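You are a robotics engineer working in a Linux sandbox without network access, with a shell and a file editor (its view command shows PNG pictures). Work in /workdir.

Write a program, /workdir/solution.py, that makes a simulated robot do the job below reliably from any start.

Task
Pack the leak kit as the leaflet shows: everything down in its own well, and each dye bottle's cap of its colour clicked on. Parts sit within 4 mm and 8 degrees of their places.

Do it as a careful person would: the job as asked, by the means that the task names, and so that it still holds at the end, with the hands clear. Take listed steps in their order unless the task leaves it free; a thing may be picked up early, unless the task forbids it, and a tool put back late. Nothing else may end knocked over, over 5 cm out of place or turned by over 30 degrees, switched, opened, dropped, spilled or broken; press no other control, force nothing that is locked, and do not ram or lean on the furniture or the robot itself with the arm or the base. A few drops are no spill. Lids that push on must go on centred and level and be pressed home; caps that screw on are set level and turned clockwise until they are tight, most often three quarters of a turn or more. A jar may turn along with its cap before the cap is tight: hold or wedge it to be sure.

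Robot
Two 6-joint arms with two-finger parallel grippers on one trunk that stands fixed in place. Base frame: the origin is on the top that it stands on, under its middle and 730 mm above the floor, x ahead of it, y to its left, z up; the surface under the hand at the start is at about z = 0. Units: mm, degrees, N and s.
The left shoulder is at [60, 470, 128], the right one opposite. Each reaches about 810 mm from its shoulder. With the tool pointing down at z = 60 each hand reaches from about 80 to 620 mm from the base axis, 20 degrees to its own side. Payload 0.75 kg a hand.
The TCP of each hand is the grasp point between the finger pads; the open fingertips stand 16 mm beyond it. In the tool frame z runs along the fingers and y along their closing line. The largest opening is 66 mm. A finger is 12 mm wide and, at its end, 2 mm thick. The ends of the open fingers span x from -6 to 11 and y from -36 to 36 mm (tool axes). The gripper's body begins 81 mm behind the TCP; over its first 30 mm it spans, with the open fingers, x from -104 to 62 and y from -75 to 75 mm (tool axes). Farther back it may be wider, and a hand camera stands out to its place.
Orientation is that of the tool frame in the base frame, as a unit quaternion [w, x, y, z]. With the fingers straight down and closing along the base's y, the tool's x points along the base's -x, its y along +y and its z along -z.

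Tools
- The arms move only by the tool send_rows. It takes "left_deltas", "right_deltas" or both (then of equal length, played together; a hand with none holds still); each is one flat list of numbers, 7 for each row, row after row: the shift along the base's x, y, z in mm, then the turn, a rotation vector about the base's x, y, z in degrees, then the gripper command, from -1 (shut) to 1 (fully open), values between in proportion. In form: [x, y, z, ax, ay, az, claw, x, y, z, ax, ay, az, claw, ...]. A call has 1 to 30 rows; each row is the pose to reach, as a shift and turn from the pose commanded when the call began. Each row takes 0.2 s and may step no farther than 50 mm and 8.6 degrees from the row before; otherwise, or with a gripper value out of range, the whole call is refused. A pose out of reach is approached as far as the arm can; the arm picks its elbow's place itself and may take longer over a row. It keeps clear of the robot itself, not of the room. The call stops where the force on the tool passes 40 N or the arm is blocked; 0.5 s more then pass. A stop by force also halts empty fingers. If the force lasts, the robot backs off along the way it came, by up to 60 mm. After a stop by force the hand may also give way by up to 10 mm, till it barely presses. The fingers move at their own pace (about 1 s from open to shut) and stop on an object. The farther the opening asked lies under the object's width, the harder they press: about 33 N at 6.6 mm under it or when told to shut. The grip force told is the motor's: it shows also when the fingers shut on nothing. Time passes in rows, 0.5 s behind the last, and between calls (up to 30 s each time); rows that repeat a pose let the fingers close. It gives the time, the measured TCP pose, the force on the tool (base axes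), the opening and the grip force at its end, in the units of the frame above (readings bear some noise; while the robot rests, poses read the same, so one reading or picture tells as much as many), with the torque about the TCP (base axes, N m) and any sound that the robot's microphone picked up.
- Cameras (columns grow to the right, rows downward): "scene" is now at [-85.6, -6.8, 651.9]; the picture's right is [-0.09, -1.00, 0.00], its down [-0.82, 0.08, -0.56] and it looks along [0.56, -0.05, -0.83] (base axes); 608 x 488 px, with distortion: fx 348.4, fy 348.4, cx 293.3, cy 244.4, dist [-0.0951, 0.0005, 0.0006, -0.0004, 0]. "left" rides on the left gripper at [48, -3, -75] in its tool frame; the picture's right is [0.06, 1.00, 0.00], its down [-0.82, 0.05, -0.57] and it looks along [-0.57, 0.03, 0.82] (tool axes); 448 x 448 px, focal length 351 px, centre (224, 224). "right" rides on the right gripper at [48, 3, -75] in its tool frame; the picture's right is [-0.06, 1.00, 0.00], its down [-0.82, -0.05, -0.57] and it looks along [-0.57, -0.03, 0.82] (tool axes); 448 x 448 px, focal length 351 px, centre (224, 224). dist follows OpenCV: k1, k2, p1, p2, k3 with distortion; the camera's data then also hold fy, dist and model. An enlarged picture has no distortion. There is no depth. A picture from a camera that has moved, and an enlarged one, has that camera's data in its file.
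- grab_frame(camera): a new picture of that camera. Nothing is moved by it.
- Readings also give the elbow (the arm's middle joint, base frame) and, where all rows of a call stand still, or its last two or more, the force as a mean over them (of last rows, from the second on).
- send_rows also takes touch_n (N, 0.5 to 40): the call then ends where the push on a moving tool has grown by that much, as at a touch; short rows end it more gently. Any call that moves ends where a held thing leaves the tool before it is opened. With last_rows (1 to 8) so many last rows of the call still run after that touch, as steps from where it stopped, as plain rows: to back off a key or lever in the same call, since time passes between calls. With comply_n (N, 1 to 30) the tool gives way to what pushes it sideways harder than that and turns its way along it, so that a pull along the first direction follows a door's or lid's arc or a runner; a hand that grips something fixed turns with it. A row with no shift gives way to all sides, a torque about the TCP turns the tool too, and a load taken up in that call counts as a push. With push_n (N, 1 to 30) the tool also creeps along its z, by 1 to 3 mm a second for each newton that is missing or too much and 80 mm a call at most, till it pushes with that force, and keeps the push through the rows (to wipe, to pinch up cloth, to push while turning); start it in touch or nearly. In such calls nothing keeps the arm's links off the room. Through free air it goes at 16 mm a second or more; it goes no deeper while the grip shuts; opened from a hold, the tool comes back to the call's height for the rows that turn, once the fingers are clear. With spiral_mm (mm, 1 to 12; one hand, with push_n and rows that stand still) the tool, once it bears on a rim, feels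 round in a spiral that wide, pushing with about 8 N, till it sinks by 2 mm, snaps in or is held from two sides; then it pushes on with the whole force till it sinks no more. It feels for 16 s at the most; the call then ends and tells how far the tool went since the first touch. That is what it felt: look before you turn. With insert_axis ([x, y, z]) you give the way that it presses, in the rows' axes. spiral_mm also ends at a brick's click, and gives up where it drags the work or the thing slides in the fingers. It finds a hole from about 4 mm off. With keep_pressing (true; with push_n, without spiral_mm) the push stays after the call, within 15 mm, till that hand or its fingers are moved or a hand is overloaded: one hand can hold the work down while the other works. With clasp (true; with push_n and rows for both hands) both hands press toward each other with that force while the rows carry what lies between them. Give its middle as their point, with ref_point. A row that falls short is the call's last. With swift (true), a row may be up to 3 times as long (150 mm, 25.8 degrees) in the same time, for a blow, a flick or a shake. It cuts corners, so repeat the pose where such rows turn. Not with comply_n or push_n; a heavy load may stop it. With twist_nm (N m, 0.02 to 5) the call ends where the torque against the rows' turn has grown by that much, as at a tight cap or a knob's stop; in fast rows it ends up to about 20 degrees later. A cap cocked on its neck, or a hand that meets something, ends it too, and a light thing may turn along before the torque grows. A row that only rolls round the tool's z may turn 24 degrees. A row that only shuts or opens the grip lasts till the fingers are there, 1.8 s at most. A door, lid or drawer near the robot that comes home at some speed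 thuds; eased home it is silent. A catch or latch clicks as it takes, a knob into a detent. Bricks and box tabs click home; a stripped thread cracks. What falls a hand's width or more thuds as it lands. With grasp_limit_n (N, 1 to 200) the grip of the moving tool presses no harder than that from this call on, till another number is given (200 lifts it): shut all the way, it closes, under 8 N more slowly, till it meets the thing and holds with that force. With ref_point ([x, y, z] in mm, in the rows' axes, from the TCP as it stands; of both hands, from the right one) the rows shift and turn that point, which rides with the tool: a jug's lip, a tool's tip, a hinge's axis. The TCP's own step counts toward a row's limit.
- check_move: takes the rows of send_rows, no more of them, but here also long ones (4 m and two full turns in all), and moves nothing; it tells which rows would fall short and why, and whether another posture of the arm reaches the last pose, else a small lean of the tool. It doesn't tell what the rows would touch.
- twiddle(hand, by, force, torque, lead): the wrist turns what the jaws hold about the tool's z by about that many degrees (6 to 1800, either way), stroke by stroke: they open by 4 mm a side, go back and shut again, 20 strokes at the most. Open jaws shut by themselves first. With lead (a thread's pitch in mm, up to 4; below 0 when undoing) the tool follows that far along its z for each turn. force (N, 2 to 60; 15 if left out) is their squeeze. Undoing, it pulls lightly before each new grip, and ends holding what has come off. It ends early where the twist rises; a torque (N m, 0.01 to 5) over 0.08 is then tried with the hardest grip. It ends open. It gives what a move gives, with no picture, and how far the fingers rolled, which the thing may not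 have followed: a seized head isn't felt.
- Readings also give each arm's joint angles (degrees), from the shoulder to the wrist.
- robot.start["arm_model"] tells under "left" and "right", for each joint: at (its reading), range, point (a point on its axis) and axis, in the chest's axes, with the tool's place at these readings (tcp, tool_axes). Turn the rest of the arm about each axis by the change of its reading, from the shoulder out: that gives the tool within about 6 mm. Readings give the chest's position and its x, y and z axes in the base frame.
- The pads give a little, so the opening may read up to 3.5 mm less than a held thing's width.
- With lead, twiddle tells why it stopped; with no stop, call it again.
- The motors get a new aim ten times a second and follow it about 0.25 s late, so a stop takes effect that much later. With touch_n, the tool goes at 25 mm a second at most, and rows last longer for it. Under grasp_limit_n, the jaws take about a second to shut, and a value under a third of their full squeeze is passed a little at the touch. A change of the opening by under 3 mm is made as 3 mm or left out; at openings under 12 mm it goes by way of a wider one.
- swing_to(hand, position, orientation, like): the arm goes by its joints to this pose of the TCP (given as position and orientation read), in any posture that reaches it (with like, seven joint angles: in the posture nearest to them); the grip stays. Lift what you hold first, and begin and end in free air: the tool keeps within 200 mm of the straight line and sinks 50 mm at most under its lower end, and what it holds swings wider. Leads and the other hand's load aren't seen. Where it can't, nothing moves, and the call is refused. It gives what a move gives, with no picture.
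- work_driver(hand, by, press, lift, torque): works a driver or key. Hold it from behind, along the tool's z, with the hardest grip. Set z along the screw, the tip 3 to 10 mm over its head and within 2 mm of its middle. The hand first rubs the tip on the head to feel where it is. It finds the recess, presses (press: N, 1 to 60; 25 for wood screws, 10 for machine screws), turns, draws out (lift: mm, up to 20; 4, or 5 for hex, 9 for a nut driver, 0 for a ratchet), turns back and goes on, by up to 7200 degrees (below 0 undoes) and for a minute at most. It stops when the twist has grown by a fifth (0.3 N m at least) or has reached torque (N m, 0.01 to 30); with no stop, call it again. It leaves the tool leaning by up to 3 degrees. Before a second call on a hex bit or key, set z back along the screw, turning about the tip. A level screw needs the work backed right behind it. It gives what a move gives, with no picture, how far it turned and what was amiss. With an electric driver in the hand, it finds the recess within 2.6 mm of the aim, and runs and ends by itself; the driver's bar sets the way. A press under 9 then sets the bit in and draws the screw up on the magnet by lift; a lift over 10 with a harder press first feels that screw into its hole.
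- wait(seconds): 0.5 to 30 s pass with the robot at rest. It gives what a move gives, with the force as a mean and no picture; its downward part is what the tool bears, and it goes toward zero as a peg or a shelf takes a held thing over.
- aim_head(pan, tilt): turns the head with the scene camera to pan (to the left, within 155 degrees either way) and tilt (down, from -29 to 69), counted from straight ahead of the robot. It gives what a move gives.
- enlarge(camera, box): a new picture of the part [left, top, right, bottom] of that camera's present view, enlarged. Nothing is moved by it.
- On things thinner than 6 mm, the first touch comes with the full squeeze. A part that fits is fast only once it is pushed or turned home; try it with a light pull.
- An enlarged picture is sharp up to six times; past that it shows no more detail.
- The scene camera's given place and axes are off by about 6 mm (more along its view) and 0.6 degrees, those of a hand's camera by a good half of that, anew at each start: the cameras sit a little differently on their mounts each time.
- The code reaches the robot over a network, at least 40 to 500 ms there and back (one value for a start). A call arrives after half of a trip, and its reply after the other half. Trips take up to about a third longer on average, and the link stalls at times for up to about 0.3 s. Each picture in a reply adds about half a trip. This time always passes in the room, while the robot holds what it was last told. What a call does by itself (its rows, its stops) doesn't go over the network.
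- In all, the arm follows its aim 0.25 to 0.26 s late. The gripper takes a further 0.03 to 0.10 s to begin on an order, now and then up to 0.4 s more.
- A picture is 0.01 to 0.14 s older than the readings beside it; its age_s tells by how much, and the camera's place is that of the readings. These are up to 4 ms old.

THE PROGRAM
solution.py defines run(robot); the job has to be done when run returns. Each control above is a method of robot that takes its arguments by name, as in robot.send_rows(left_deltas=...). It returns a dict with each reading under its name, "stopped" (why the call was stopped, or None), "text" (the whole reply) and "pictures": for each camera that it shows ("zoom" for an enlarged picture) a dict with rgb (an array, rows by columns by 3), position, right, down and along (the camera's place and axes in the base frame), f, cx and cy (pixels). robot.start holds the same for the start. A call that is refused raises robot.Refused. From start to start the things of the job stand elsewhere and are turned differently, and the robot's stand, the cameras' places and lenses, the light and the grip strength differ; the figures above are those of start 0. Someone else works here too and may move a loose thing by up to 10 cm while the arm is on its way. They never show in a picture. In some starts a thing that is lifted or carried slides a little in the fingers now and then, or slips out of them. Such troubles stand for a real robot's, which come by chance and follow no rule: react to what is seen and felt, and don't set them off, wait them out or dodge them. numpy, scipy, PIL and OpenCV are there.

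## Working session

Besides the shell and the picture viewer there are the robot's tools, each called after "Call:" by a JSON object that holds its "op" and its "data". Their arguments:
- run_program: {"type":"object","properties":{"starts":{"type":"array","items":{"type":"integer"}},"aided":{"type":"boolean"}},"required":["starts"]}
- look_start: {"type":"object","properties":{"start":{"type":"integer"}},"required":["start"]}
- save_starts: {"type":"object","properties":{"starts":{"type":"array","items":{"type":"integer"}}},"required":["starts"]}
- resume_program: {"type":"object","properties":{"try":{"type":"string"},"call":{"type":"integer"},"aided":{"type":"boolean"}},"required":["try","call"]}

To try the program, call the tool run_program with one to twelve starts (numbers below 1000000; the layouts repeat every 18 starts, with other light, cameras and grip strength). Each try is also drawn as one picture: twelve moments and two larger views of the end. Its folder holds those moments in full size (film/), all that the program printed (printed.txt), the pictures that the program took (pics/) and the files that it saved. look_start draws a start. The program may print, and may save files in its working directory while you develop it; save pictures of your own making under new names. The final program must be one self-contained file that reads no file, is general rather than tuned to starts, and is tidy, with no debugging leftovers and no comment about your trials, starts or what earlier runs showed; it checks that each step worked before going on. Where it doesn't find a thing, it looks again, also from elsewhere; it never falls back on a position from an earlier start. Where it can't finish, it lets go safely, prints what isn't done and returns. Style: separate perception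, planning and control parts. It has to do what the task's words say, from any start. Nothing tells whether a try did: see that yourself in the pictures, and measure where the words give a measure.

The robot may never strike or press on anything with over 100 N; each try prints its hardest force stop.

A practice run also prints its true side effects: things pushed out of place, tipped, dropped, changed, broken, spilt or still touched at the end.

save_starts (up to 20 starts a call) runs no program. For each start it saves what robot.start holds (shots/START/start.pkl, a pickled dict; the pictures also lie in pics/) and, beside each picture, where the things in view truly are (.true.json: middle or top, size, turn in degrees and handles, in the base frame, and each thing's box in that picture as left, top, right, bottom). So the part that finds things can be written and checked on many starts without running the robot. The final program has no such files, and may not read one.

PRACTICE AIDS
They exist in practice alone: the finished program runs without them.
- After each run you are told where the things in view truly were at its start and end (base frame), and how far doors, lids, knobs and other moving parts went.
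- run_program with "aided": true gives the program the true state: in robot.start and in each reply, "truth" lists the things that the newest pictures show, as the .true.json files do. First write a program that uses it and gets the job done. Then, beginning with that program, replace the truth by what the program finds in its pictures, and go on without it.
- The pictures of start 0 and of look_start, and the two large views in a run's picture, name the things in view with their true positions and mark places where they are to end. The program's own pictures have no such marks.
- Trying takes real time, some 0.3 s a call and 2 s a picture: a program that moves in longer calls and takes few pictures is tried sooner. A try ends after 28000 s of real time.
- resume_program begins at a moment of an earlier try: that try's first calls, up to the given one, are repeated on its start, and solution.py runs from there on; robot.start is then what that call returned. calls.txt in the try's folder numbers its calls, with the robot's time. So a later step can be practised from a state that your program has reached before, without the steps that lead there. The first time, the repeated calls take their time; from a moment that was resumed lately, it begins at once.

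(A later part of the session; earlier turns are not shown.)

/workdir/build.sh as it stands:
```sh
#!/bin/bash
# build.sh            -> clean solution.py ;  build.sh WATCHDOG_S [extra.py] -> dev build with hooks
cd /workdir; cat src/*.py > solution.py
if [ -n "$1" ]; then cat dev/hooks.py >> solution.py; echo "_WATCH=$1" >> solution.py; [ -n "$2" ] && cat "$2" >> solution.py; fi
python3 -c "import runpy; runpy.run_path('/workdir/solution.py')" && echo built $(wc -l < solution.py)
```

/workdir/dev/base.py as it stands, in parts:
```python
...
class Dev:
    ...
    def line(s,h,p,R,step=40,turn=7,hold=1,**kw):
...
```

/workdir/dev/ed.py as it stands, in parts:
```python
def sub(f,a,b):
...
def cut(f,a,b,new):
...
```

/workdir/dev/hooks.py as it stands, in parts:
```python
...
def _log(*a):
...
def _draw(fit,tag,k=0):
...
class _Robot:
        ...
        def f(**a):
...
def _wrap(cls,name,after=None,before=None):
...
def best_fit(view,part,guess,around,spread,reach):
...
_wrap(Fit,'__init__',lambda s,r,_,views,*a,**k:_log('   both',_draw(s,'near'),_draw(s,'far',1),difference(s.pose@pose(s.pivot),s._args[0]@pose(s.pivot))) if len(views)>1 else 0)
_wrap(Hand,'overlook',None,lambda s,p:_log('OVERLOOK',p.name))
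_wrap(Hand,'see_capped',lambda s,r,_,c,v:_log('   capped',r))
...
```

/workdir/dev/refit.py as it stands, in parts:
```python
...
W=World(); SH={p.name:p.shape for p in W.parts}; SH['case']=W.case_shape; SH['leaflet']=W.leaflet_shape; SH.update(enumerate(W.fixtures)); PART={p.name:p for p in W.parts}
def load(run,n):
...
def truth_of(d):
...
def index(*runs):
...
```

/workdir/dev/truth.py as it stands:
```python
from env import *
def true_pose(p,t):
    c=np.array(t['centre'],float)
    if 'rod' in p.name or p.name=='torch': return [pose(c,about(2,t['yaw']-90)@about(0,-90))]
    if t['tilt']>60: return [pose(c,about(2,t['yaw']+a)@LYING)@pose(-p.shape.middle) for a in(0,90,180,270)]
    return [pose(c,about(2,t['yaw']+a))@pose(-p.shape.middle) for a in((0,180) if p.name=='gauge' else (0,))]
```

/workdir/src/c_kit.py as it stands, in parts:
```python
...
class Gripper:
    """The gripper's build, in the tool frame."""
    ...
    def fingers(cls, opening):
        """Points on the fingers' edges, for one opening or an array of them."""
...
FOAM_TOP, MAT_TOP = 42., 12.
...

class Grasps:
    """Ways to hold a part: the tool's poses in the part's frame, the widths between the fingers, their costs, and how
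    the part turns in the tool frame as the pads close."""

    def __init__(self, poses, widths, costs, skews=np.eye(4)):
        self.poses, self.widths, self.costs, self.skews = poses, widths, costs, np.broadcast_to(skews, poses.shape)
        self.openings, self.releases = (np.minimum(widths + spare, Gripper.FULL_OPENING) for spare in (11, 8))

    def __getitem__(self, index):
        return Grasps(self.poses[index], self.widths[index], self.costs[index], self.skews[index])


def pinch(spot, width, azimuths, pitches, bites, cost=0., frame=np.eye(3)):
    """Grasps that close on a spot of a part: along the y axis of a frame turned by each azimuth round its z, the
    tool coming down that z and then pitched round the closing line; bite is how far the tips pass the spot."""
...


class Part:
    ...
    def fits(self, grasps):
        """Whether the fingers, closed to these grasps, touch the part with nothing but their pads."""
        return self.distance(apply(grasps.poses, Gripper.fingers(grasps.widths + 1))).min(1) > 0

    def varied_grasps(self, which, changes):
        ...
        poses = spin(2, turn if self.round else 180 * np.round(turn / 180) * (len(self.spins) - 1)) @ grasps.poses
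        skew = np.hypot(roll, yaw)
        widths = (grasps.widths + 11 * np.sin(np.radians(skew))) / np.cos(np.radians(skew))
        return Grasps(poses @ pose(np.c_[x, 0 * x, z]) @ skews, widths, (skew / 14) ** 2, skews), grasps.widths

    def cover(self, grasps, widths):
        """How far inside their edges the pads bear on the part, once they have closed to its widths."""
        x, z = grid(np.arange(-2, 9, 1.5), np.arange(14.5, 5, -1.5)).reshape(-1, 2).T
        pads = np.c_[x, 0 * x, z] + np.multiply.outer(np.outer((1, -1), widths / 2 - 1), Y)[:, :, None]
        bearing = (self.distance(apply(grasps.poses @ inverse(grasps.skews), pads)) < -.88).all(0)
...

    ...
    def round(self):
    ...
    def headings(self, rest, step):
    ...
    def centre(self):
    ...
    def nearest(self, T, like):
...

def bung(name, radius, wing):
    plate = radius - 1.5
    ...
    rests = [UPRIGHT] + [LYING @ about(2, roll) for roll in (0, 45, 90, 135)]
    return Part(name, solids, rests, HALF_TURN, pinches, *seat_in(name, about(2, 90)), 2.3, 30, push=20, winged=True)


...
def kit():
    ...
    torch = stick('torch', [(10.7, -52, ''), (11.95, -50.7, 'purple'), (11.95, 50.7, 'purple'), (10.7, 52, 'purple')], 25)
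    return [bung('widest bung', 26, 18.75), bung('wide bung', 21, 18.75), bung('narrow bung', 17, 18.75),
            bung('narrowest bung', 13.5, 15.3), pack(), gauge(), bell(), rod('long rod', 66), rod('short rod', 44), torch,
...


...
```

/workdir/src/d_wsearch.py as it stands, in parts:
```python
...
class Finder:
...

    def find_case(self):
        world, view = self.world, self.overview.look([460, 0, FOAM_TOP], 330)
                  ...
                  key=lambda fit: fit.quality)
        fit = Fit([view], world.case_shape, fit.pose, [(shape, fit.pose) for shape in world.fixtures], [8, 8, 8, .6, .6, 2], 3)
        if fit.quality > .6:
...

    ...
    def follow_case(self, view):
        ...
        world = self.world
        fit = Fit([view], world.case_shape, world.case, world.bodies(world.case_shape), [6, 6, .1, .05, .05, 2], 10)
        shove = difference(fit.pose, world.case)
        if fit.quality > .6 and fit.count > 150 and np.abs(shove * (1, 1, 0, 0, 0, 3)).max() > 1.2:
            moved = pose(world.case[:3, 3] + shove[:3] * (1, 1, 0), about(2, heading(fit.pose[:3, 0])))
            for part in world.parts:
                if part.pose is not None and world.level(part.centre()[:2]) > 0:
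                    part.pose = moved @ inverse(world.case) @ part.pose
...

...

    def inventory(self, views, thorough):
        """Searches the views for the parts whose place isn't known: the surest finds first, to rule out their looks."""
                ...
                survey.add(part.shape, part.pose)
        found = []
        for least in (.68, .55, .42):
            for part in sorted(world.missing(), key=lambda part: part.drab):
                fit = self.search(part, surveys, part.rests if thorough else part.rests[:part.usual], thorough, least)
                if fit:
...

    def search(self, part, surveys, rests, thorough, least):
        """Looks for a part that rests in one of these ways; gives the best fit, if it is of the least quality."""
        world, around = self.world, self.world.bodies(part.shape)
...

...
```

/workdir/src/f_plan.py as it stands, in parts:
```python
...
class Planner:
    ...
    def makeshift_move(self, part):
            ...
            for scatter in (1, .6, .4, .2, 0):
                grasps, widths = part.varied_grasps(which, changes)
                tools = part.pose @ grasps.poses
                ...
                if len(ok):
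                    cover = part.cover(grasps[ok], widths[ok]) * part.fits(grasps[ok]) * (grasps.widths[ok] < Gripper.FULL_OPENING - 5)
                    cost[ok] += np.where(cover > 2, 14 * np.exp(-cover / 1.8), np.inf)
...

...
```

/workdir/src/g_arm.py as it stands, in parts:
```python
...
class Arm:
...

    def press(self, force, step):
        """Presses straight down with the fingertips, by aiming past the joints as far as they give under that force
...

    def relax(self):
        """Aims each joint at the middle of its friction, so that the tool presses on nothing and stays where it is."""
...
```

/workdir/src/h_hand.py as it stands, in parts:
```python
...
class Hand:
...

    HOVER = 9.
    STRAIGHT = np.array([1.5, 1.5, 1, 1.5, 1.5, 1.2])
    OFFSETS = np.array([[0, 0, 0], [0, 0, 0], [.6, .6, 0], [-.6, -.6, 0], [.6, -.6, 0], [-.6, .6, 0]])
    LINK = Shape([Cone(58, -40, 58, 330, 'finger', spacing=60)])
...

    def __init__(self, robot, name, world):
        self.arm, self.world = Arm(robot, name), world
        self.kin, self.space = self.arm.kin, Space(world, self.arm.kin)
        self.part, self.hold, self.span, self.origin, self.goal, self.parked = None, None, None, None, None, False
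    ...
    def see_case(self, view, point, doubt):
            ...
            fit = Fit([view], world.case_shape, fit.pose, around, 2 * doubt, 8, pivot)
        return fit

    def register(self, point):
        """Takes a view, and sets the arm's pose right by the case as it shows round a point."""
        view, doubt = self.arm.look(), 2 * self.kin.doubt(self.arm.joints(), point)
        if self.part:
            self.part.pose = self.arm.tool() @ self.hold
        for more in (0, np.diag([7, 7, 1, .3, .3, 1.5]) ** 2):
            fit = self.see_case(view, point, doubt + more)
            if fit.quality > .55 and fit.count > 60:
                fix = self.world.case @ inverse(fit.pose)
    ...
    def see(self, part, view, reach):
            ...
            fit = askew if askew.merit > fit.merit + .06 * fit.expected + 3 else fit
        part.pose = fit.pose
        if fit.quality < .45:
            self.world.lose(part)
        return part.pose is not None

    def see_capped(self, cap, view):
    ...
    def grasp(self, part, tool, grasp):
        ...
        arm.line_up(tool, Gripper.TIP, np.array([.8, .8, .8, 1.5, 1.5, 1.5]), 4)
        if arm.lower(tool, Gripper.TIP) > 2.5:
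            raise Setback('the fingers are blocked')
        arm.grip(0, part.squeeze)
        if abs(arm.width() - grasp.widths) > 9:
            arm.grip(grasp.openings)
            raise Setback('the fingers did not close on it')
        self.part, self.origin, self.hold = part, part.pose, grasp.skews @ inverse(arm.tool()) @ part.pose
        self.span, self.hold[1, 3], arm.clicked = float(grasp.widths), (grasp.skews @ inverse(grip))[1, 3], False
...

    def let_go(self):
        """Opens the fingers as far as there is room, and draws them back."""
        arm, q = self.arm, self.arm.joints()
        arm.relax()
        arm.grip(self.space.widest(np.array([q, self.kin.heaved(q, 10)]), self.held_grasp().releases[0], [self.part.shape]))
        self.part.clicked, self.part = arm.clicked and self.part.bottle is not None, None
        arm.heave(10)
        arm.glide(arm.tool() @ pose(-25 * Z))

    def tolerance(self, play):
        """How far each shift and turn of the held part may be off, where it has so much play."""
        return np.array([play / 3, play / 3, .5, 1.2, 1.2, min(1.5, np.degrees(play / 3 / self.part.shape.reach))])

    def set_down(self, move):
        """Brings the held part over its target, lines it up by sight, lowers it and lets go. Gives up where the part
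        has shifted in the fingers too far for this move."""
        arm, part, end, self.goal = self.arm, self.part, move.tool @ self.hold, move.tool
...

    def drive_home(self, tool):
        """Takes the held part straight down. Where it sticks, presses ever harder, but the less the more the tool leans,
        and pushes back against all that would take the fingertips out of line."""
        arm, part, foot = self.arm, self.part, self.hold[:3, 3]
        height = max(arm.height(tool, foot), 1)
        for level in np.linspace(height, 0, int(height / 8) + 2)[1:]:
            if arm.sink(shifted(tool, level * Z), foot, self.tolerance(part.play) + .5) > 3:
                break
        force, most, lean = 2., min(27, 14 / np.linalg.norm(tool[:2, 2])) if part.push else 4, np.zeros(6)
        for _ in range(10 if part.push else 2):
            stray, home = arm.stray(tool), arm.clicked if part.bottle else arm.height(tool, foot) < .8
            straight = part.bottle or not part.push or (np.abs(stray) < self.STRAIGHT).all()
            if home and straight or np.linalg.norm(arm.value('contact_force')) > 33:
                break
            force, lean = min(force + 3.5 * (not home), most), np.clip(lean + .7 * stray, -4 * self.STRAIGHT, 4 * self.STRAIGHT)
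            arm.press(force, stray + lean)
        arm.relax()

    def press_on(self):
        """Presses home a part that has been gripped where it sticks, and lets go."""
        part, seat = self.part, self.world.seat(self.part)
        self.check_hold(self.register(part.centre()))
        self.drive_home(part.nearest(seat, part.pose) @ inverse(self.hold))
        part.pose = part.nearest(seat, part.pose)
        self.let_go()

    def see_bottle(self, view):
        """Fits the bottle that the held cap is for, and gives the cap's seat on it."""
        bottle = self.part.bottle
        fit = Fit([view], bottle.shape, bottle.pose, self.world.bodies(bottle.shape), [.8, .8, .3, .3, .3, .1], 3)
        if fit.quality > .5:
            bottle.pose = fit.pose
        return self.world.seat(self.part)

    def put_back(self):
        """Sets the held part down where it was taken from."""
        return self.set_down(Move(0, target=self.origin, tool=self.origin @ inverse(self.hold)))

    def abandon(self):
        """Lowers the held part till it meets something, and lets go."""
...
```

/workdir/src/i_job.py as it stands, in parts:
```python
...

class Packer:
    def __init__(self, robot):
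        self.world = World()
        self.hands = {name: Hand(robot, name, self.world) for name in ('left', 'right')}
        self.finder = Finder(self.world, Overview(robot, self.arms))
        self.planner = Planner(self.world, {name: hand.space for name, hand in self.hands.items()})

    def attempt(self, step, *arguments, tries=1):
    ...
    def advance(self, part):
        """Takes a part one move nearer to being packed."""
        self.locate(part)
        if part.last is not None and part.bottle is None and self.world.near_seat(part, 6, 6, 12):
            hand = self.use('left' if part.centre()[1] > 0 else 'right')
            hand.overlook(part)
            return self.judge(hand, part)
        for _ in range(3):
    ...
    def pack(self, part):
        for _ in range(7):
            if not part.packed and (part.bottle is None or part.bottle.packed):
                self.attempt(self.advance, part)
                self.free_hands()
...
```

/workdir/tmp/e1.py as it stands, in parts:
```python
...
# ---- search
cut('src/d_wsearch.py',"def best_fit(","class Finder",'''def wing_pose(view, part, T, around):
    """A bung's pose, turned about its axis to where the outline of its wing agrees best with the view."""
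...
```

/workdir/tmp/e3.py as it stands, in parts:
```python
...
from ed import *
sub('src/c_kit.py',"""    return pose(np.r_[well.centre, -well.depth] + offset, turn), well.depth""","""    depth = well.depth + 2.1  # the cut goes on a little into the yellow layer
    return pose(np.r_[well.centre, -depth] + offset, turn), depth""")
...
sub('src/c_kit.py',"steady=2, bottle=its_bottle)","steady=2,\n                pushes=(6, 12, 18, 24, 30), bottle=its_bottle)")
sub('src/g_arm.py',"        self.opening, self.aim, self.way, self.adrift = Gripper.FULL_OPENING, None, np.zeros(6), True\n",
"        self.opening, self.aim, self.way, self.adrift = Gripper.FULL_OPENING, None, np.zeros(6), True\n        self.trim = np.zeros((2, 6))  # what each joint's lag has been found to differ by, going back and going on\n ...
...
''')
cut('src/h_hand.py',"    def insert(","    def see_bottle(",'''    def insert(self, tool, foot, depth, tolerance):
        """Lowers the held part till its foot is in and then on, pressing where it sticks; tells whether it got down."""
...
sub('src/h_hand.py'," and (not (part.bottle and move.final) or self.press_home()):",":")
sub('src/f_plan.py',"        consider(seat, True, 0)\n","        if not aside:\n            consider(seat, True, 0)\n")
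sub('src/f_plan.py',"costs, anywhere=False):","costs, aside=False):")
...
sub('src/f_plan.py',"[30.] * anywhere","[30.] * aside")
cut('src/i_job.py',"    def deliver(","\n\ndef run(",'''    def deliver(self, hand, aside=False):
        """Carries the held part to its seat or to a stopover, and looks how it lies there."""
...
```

```bash
cd /workdir; cat dev/ed.py; grep -n "def give" -A10 src/e_kin.py
cat > dev/v.py <<'E'
from ed import *
K='src/c_kit.py'; H='src/h_hand.py'; A='src/g_arm.py'; J='src/i_job.py'; S='src/d_wsearch.py'; P='src/f_plan.py'
# grasps: closed width and the room that a skewed part takes up
cut(K,"class Grasps:","def pinch(",'''class Grasps:
    """Ways to hold a part: the tool's poses in the part's frame, the widths between the closed fingers, their costs,
    and how the part turns in the tool frame as the pads close; till then it takes up its breadth between them."""

    def __init__(self, poses, widths, costs, skews=np.eye(4)):
        self.poses, self.widths, self.costs, self.skews = poses, widths, costs, np.broadcast_to(skews, poses.shape)
        self.breadths = (widths + 11 * np.hypot(self.skews[..., 0, 1], self.skews[..., 2, 1])) / self.skews[..., 1, 1]
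        self.openings, self.releases = (np.minimum(self.breadths + spare, Gripper.FULL_OPENING) for spare in (11, 8))

    def __getitem__(self, index):
        return Grasps(self.poses[index], self.widths[index], self.costs[index], self.skews[index])


''')
sub(K,"Gripper.fingers(grasps.widths + 1)","Gripper.fingers(grasps.breadths + 1)")
cut(K,"        skew = np.hypot(roll, yaw)\n","    def cover(","""        return Grasps(poses @ pose(np.c_[x, 0 * x, z]) @ skews, grasps.widths, (roll ** 2 + yaw ** 2) / 14 ** 2, skews)

""")
sub(K,"def cover(self, grasps, widths):","def cover(self, grasps):")
sub(K,"once they have closed to its widths.","once they have closed on it.")
sub(K,"np.outer((1, -1), widths / 2 - 1)","np.outer((1, -1), grasps.widths / 2 - 1)")
sub(P,"grasps, widths = part.varied_grasps","grasps = part.varied_grasps")
sub(P,"part.cover(grasps[ok], widths[ok]) * part.fits(grasps[ok]) * (grasps.widths[ok] <","part.cover(grasps[ok]) * part.fits(grasps[ok]) * (grasps.breadths[ok] <")
sub(K,"def bung(name, radius, wing):","def bung(name, radius, wing, squeeze=30):")
sub(K,"2.3, 30, push=20, winged=True)","2.3, squeeze, push=20, winged=True)")
sub(K,"bung('widest bung', 26, 18.75)","bung('widest bung', 26, 18.75, 18)")
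# arm
cut(A,"    def press(self, force, step):","    def relax(",'''    def press(self, force, step, farthest=np.inf):
        """Presses straight down with the fingertips, by aiming past the joints as far as they give under that force
        (N) but no more than farthest, and aside by a shift and turn."""
        q, self.way = self.joints(), SHOULDER
        aside, (turns, shift) = np.linalg.solve(self.kin.jacobian(q, Gripper.TIP), step), self.kin.give(q, Gripper.TIP)
        self.play([q + aside + min(force, farthest / abs(shift[2])) * turns - self.lag(q, self.way)] * 3)

''')
# hand
sub(H,"""    def __init__(self, robot, name, world):
        self.arm, self.world = Arm(robot, name), world
        self.kin, self.space = self.arm.kin, Space(world, self.arm.kin)""","""    def __init__(self, robot, name, finder):
        self.arm, self.finder, self.world = Arm(robot, name), finder, finder.world
        self.kin, self.space = self.arm.kin, Space(self.world, self.arm.kin)""")
sub(H,"""        part.pose = fit.pose
        if fit.quality < .45:
            self.world.lose(part)
        return part.pose is not None
""","""        if fit.quality < .55:
            fit = self.finder.search_near(part, view) or fit
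        part.pose = fit.pose
        if fit.quality < .45:
            self.world.lose(part)
        return part.pose is not None
""")
sub(H,"""        if arm.lower(tool, Gripper.TIP) > 2.5:
            raise Setback('the fingers are blocked')
        arm.grip(0, part.squeeze)
        if abs(arm.width() - grasp.widths) > 9:
""","""        if arm.lower(tool, Gripper.TIP) > 2.5:
            arm.grip(grasp.breadths + 4)
            if arm.lower(tool, Gripper.TIP) > 3.5:
                raise Setback('the fingers are blocked')
        arm.grip(0, part.squeeze)
        if not grasp.widths * (self.SQUASH if part.winged else 1) - 7 < arm.width() < grasp.breadths + 7:
""")
sub(H,"    HOVER = 9.\n","    HOVER = 9.\n    SQUASH = .7  # to this share of its width a bung gives in a firm grip\n")
cut(H,"    def let_go(self):","    def tolerance(",'''    def let_go(self):
        """Opens the fingers as far as there is room, higher up if they are wedged in the well, and draws them back."""
        arm, part = self.arm, self.part
        for last in (False, False, True):
            arm.relax()
            q = arm.joints()
            arm.grip(self.space.widest(np.array([q, self.kin.heaved(q, 10)]), self.held_grasp().releases[0], [part.shape]))
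            if last or part.push or arm.width() > self.span + 2:
                break
            arm.grip(0, part.squeeze)
            arm.heave(5)
        part.clicked, self.part = arm.clicked and part.bottle is not None, None
        arm.heave(10)
        arm.glide(arm.tool() @ pose(-25 * Z))

''')
cut(H,"    def drive_home(self, tool):","    def see_bottle(",'''    def drive_home(self, tool):
        """Takes the held part straight down, with a light push where a loose one sticks."""
        arm, part, foot = self.arm, self.part, self.hold[:3, 3]
        height = max(arm.height(tool, foot), 1)
        for level in np.linspace(height, 0, int(height / 8) + 2)[1:]:
            if arm.sink(shifted(tool, level * Z), foot, self.tolerance(part.play) + .5) > 3:
                break
        if part.push:
            self.press_home(tool)
        for _ in range(0 if part.push else 2):
            if arm.height(tool, foot) > 2:
                arm.press(4, 1.7 * arm.stray(tool), arm.height(tool, foot))
        arm.relax()

    def press_home(self, tool):
        """Presses a tight part ever harder, but the less the more the tool leans, and pushes back against all that
        would take the fingertips out of line. A cap is home when it snaps, or when it is down under the full force."""
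        arm, part = self.arm, self.part
        force, most, lean = 2., min(27, 14 / np.linalg.norm(tool[:2, 2])), np.zeros(6)
        for _ in range(10):
            stray, down = arm.stray(tool), arm.height(tool, self.hold[:3, 3]) < .8
            arm.clicked |= down and force > 26
            home = arm.clicked if part.bottle else down
            if home and (part.bottle or (np.abs(stray) < self.STRAIGHT).all()) or np.linalg.norm(arm.value('contact_force')) > 33:
                break
            force, lean = min(force + 3.5 * (not home), most), np.clip(lean + .7 * stray, -4 * self.STRAIGHT, 4 * self.STRAIGHT)
            arm.press(force, stray + lean)

    def press_on(self):
        """Presses home a part that has been gripped where it sticks, and lets go. A bung's wing has some play between
        the fingers, so they turn farther than it is to."""
        part = self.part
        self.check_hold(self.register(part.centre()))
        seat = part.nearest(self.world.seat(part), part.pose)
        self.drive_home(seat @ spin(2, np.clip(-.6 * self.world.offset(part)[5], -6, 6)) @ inverse(self.hold))
        part.pose = seat
        self.let_go()

''')
# finder
cut(S,"    def find_case(self):","        fit = Fit([view], world.case_shape, fit.pose, [(shape",'''    def search_case(self, view):
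        """The best fit of the case anywhere in front of the robot."""
        world = self.world
        ground = [(world.fixtures[0], pose([460, y, FOAM_TOP])) for y in (-150, 150)]
        places = np.insert(grid(range(330, 620, 10), range(-250, 251, 10)).reshape(-1, 2), 2, FOAM_TOP, 1)
        guesses = likely_poses([Survey(view, ground, False)], world.case_shape, spin(2, np.arange(0, 360, 10)), places, 4, 40)
        return max((Fit([view], world.case_shape, T, ground, [12, 12, 8, .6, .6, 5], 20) for _, T, _ in guesses),
                   key=lambda fit: fit.quality)

    def find_case(self):
        world, view = self.world, self.overview.look([460, 0, FOAM_TOP], 330)
        fit = self.search_case(view)
''')
sub(S,"""        fit = Fit([view], world.case_shape, world.case, world.bodies(world.case_shape), [6, 6, .1, .05, .05, 2], 10)
        shove =""","""        fit = Fit([view], world.case_shape, world.case, world.bodies(world.case_shape), [6, 6, .1, .05, .05, 2], 10)
        if fit.quality < .5 and fit.expected > 250:
            found = self.search_case(view).pose
            guess = pose(np.r_[found[:2, 3], FOAM_TOP], about(2, heading(found[:3, 0])))
            fit = Fit([view], world.case_shape, guess, [(shape, guess) for shape in world.fixtures], [6, 6, .1, .05, .05, 2], 10)
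        shove =""")
cut(S,"    def inventory(self, views, thorough):","        found = []\n        for least",'''    def surveys(self, views, wanted):
        """Surveys of the views in which all is known but the wanted parts."""
        world = self.world
        surveys = [Survey(view, world.bodies(*[part.shape for part in world.parts])) for view in views]
        for part in world.parts:
            for survey in surveys if part.pose is not None and part not in wanted else ():
                survey.add(part.shape, part.pose)
        return surveys

    def search_near(self, part, view):
        """Looks for a part in one view, lying in any way close to where it is thought to be."""
        places = self.world.ground(True)
        places = places[np.linalg.norm(places[:, :2] - part.centre()[:2], axis=1) < 30]
        return self.sweep_for(part, self.surveys([view], [part]), places, True, .62) if len(places) else None

    def inventory(self, views, thorough):
        """Searches the views for the parts whose place isn't known: the surest finds first, to rule out their looks."""
        world, surveys = self.world, self.surveys(views, [])
''')
sub(S,"self.search(part, surveys, part.rests if thorough else part.rests[:part.usual], thorough, least)","self.search(part, surveys, thorough, least)")
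sub(S,'''    def search(self, part, surveys, rests, thorough, least):
        """Looks for a part that rests in one of these ways; gives the best fit, if it is of the least quality."""''','''    def search(self, part, surveys, thorough, least):
        """Looks for a part, first where it is most likely; gives the best fit, if it is of the least quality."""''')
sub(S,"""                return fit
        guesses = []
        for rest in rests:
            poses = spin(2, part.headings(rest, 20)) @ rest
            guesses += likely_poses(surveys, part.shape, poses, world.ground(thorough), 6 if least > .6 else 12, 15)
""",'''                return fit
        return self.sweep_for(part, surveys, world.ground(thorough), thorough, least)

    def sweep_for(self, part, surveys, places, thorough, least):
        """The same at these places, for a part that rests as usual or, if thorough, in any way."""
        guesses, around = [], self.world.bodies(part.shape)
        for rest in part.rests if thorough else part.rests[:part.usual]:
            poses = spin(2, part.headings(rest, 20)) @ rest
            guesses += likely_poses(surveys, part.shape, poses, places, 6 if least > .6 else 12, 15)
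''')
# job
sub(J,"""        self.hands = {name: Hand(robot, name, self.world) for name in ('left', 'right')}
        self.finder = Finder(self.world, Overview(robot, self.arms))
""","""        self.finder = Finder(self.world, Overview(robot, self.arms))
        self.hands = {name: Hand(robot, name, self.finder) for name in ('left', 'right')}
""")
sub(J,"""        self.locate(part)
        if part.last""","""        self.locate(part)
        part.clicked = part.clicked and self.world.near_seat(part, 4, 4, 12)
        if part.clicked:
            return self.world.settle(part)
        if part.last""")
sub(J,"class Packer:\n    def __init__(self, robot):\n        self.world = World()\n","class Packer:\n    def __init__(self, robot):\n        self.world, self.moves_left = World(), 70\n")
sub(J,"""            if not part.packed and (part.bottle is None or part.bottle.packed):
""","""            if self.moves_left and not part.packed and (part.bottle is None or part.bottle.packed):
                self.moves_left -= 1
""")
E
python3 dev/v.py && ./build.sh 4000
```

```text
def sub(f,a,b):
    f='/workdir/'+f; s=open(f).read(); assert s.count(a)==1,(f,a,s.count(a)); open(f,'w').write(s.replace(a,b))
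def cut(f,a,b,new):
    f='/workdir/'+f; s=open(f).read(); assert s.count(a)==1,(f,a,s.count(a)); i=s.index(a); j=s.index(b,i) if b else len(s); open(f,'w').write(s[:i]+new+s[j:])
88:    def give(self, q, point):
89-        """How far beyond the joints to aim for each newton that a point of the tool is to press down with, and how far
90-        the point would then go if nothing held it."""
91-        places = (self.nominal(q[..., None, :] + .01 * np.eye(7, 6))[0] @ pose(point))[..., :3, 3]
92-        slope = (places[..., :6, :] - places[..., 6:, :]) / .01
93-        turns = -np.degrees(np.degrees(slope[..., 2]) / 1000 / self.STIFFNESS)
94-        return turns, (turns[..., None] * slope).sum(-2)
95-
96-    def doubt(self, q, point):
97-        """The covariance of the shift and turn by which things at a point are seen wrong from a posture."""
98-        lever = pose(apply(inverse(self.tool(q) @ self.lens()), [point])[0])
built 2481
```

```bash
cd /workdir; cat > dev/v.py <<'E'
from refit import *
import time
def setup(d):
    W.case=d['case']
    for p in W.parts: p.pose=None
    for k,T in d['around']:
        if k in PART: PART[k].pose=T
        if k=='leaflet': W.leaflet=T
    v=d['view']
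    if d['tool'] is not None: v.screen([(Gripper.shape(d['opening']),d['tool'])])
    return Finder(W,None)
def test(run,n,wrong):
    d=load(run,n); F=setup(d); p=PART[d['shape']]; p.pose=d['args'][0]
    if wrong: p.pose=shifted(turned(d['pose'],about(2,60),apply(d['pose'],[p.middle])[0]),np.array([8,-8,0]))
    t=time.time(); f=F.search_near(p,d['view']); tr=truth_of(d)
    if f is None: print(run,n,p.name,'none q was', '%.1fs'%(time.time()-t)); return
    if wrong: print(n,p.name,'q%.2f'%f.quality,np.abs(difference(p.nearest(f.pose,d['pose'])@pose(p.middle),d['pose']@pose(p.middle))).round().astype(int),'%.1fs'%(time.time()-t))
    else: print(n,p.name,'q%.2f'%f.quality,f.centre().round(),heading(f.pose[:3,2]).round(),tr['yaw'],'%.1fs'%(time.time()-t))
for n in (280,283,286,289): test('023_start16',n,False)
seen=set()
for r,n,shape,tag,hand,reach in index('023_start9'):
    if hand and tag==shape and shape!='case' and reach==7 and shape not in seen: seen.add(shape); test(r,n,True)
test('023_start14',60,True)
E
timeout 500 python3 dev/v.py
```

```text
280 green cap q0.81 [635. -29.  22.] -171.0 -81.0 0.4s
283 green cap q0.90 [634. -28.  21.] -170.0 -81.0 0.2s
286 green cap q0.93 [634. -28.  22.] -171.0 -81.0 0.2s
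289 green cap q0.85 [634. -29.  22.] -170.0 -81.0 0.3s
023_start9 47 widest bung none q was 0.2s
118 narrow bung q0.71 [0 0 0 0 0 0] 0.3s
130 narrowest bung q0.86 [0 0 0 1 0 0] 0.4s
155 pack q0.97 [0 0 0 0 0 0] 0.2s
176 gauge q0.86 [0 0 0 0 0 0] 0.2s
202 bell q0.94 [0 0 0 1 2 0] 0.2s
023_start9 229 long rod none q was 0.2s
244 short rod q0.86 [0 0 1 1 0 0] 0.3s
258 torch q0.68 [2 3 7 1 0 1] 0.4s
023_start9 270 blue bottle none q was 0.1s
285 red bottle q0.99 [0 0 0 0 0 0] 0.1s
299 green bottle q0.99 [0 0 0 0 0 0] 0.1s
325 blue cap q0.99 [0 0 0 0 0 1] 0.1s
347 red cap q0.72 [0 1 1 0 0 6] 0.3s
374 green cap q0.74 [0 1 0 0 0 4] 0.3s
60 wide bung q0.80 [ 1  0  1 37  4  1] 0.6s
```

```bash
cd /workdir; cat > dev/v.py <<'E'
from ed import *
H='src/h_hand.py'
sub(H,"""        if fit.quality < .55:
            fit = self.finder.search_near(part, view) or fit
""","""        found = fit.quality < .55 and self.finder.search_near(part, view)
        if found:
            fit = best_fit(view, part, found.pose, around, [2, 2, 1.5, 1.5, 1.5, 4], 4)
""")
sub('dev/hooks.py',"_wrap(Hand,'overlook'","_wrap(Finder,'search_near',lambda s,r,_,p,v:_log('NEAR',p.name,r and _draw(r,'near')))\n_wrap(Hand,'overlook'")
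E
python3 dev/v.py && ./build.sh 4200 && cp solution.py tmp/sol_024.py; timeout 200 python3 - <<'E'
import sys; sys.path.insert(0,'/workdir/dev')
E
grep -n "makeshift\|argv" dev/t_plan.py | head -5
```

```text
built 2483
26:  for k in [int(a) for a in sys.argv[1:]] or range(18):
32:            if rough: f=L.makeshift_move(p); s+="~"
```

```bash
cd /workdir; timeout 200 python3 dev/t_plan.py 16 2>&1 | tail -4 | cut -c1-400
```

```text
16 short:l42/5-42/14 redc:l20/1-70/18 greenc:~r36/4-2M>r30/3-60/4 7s
```

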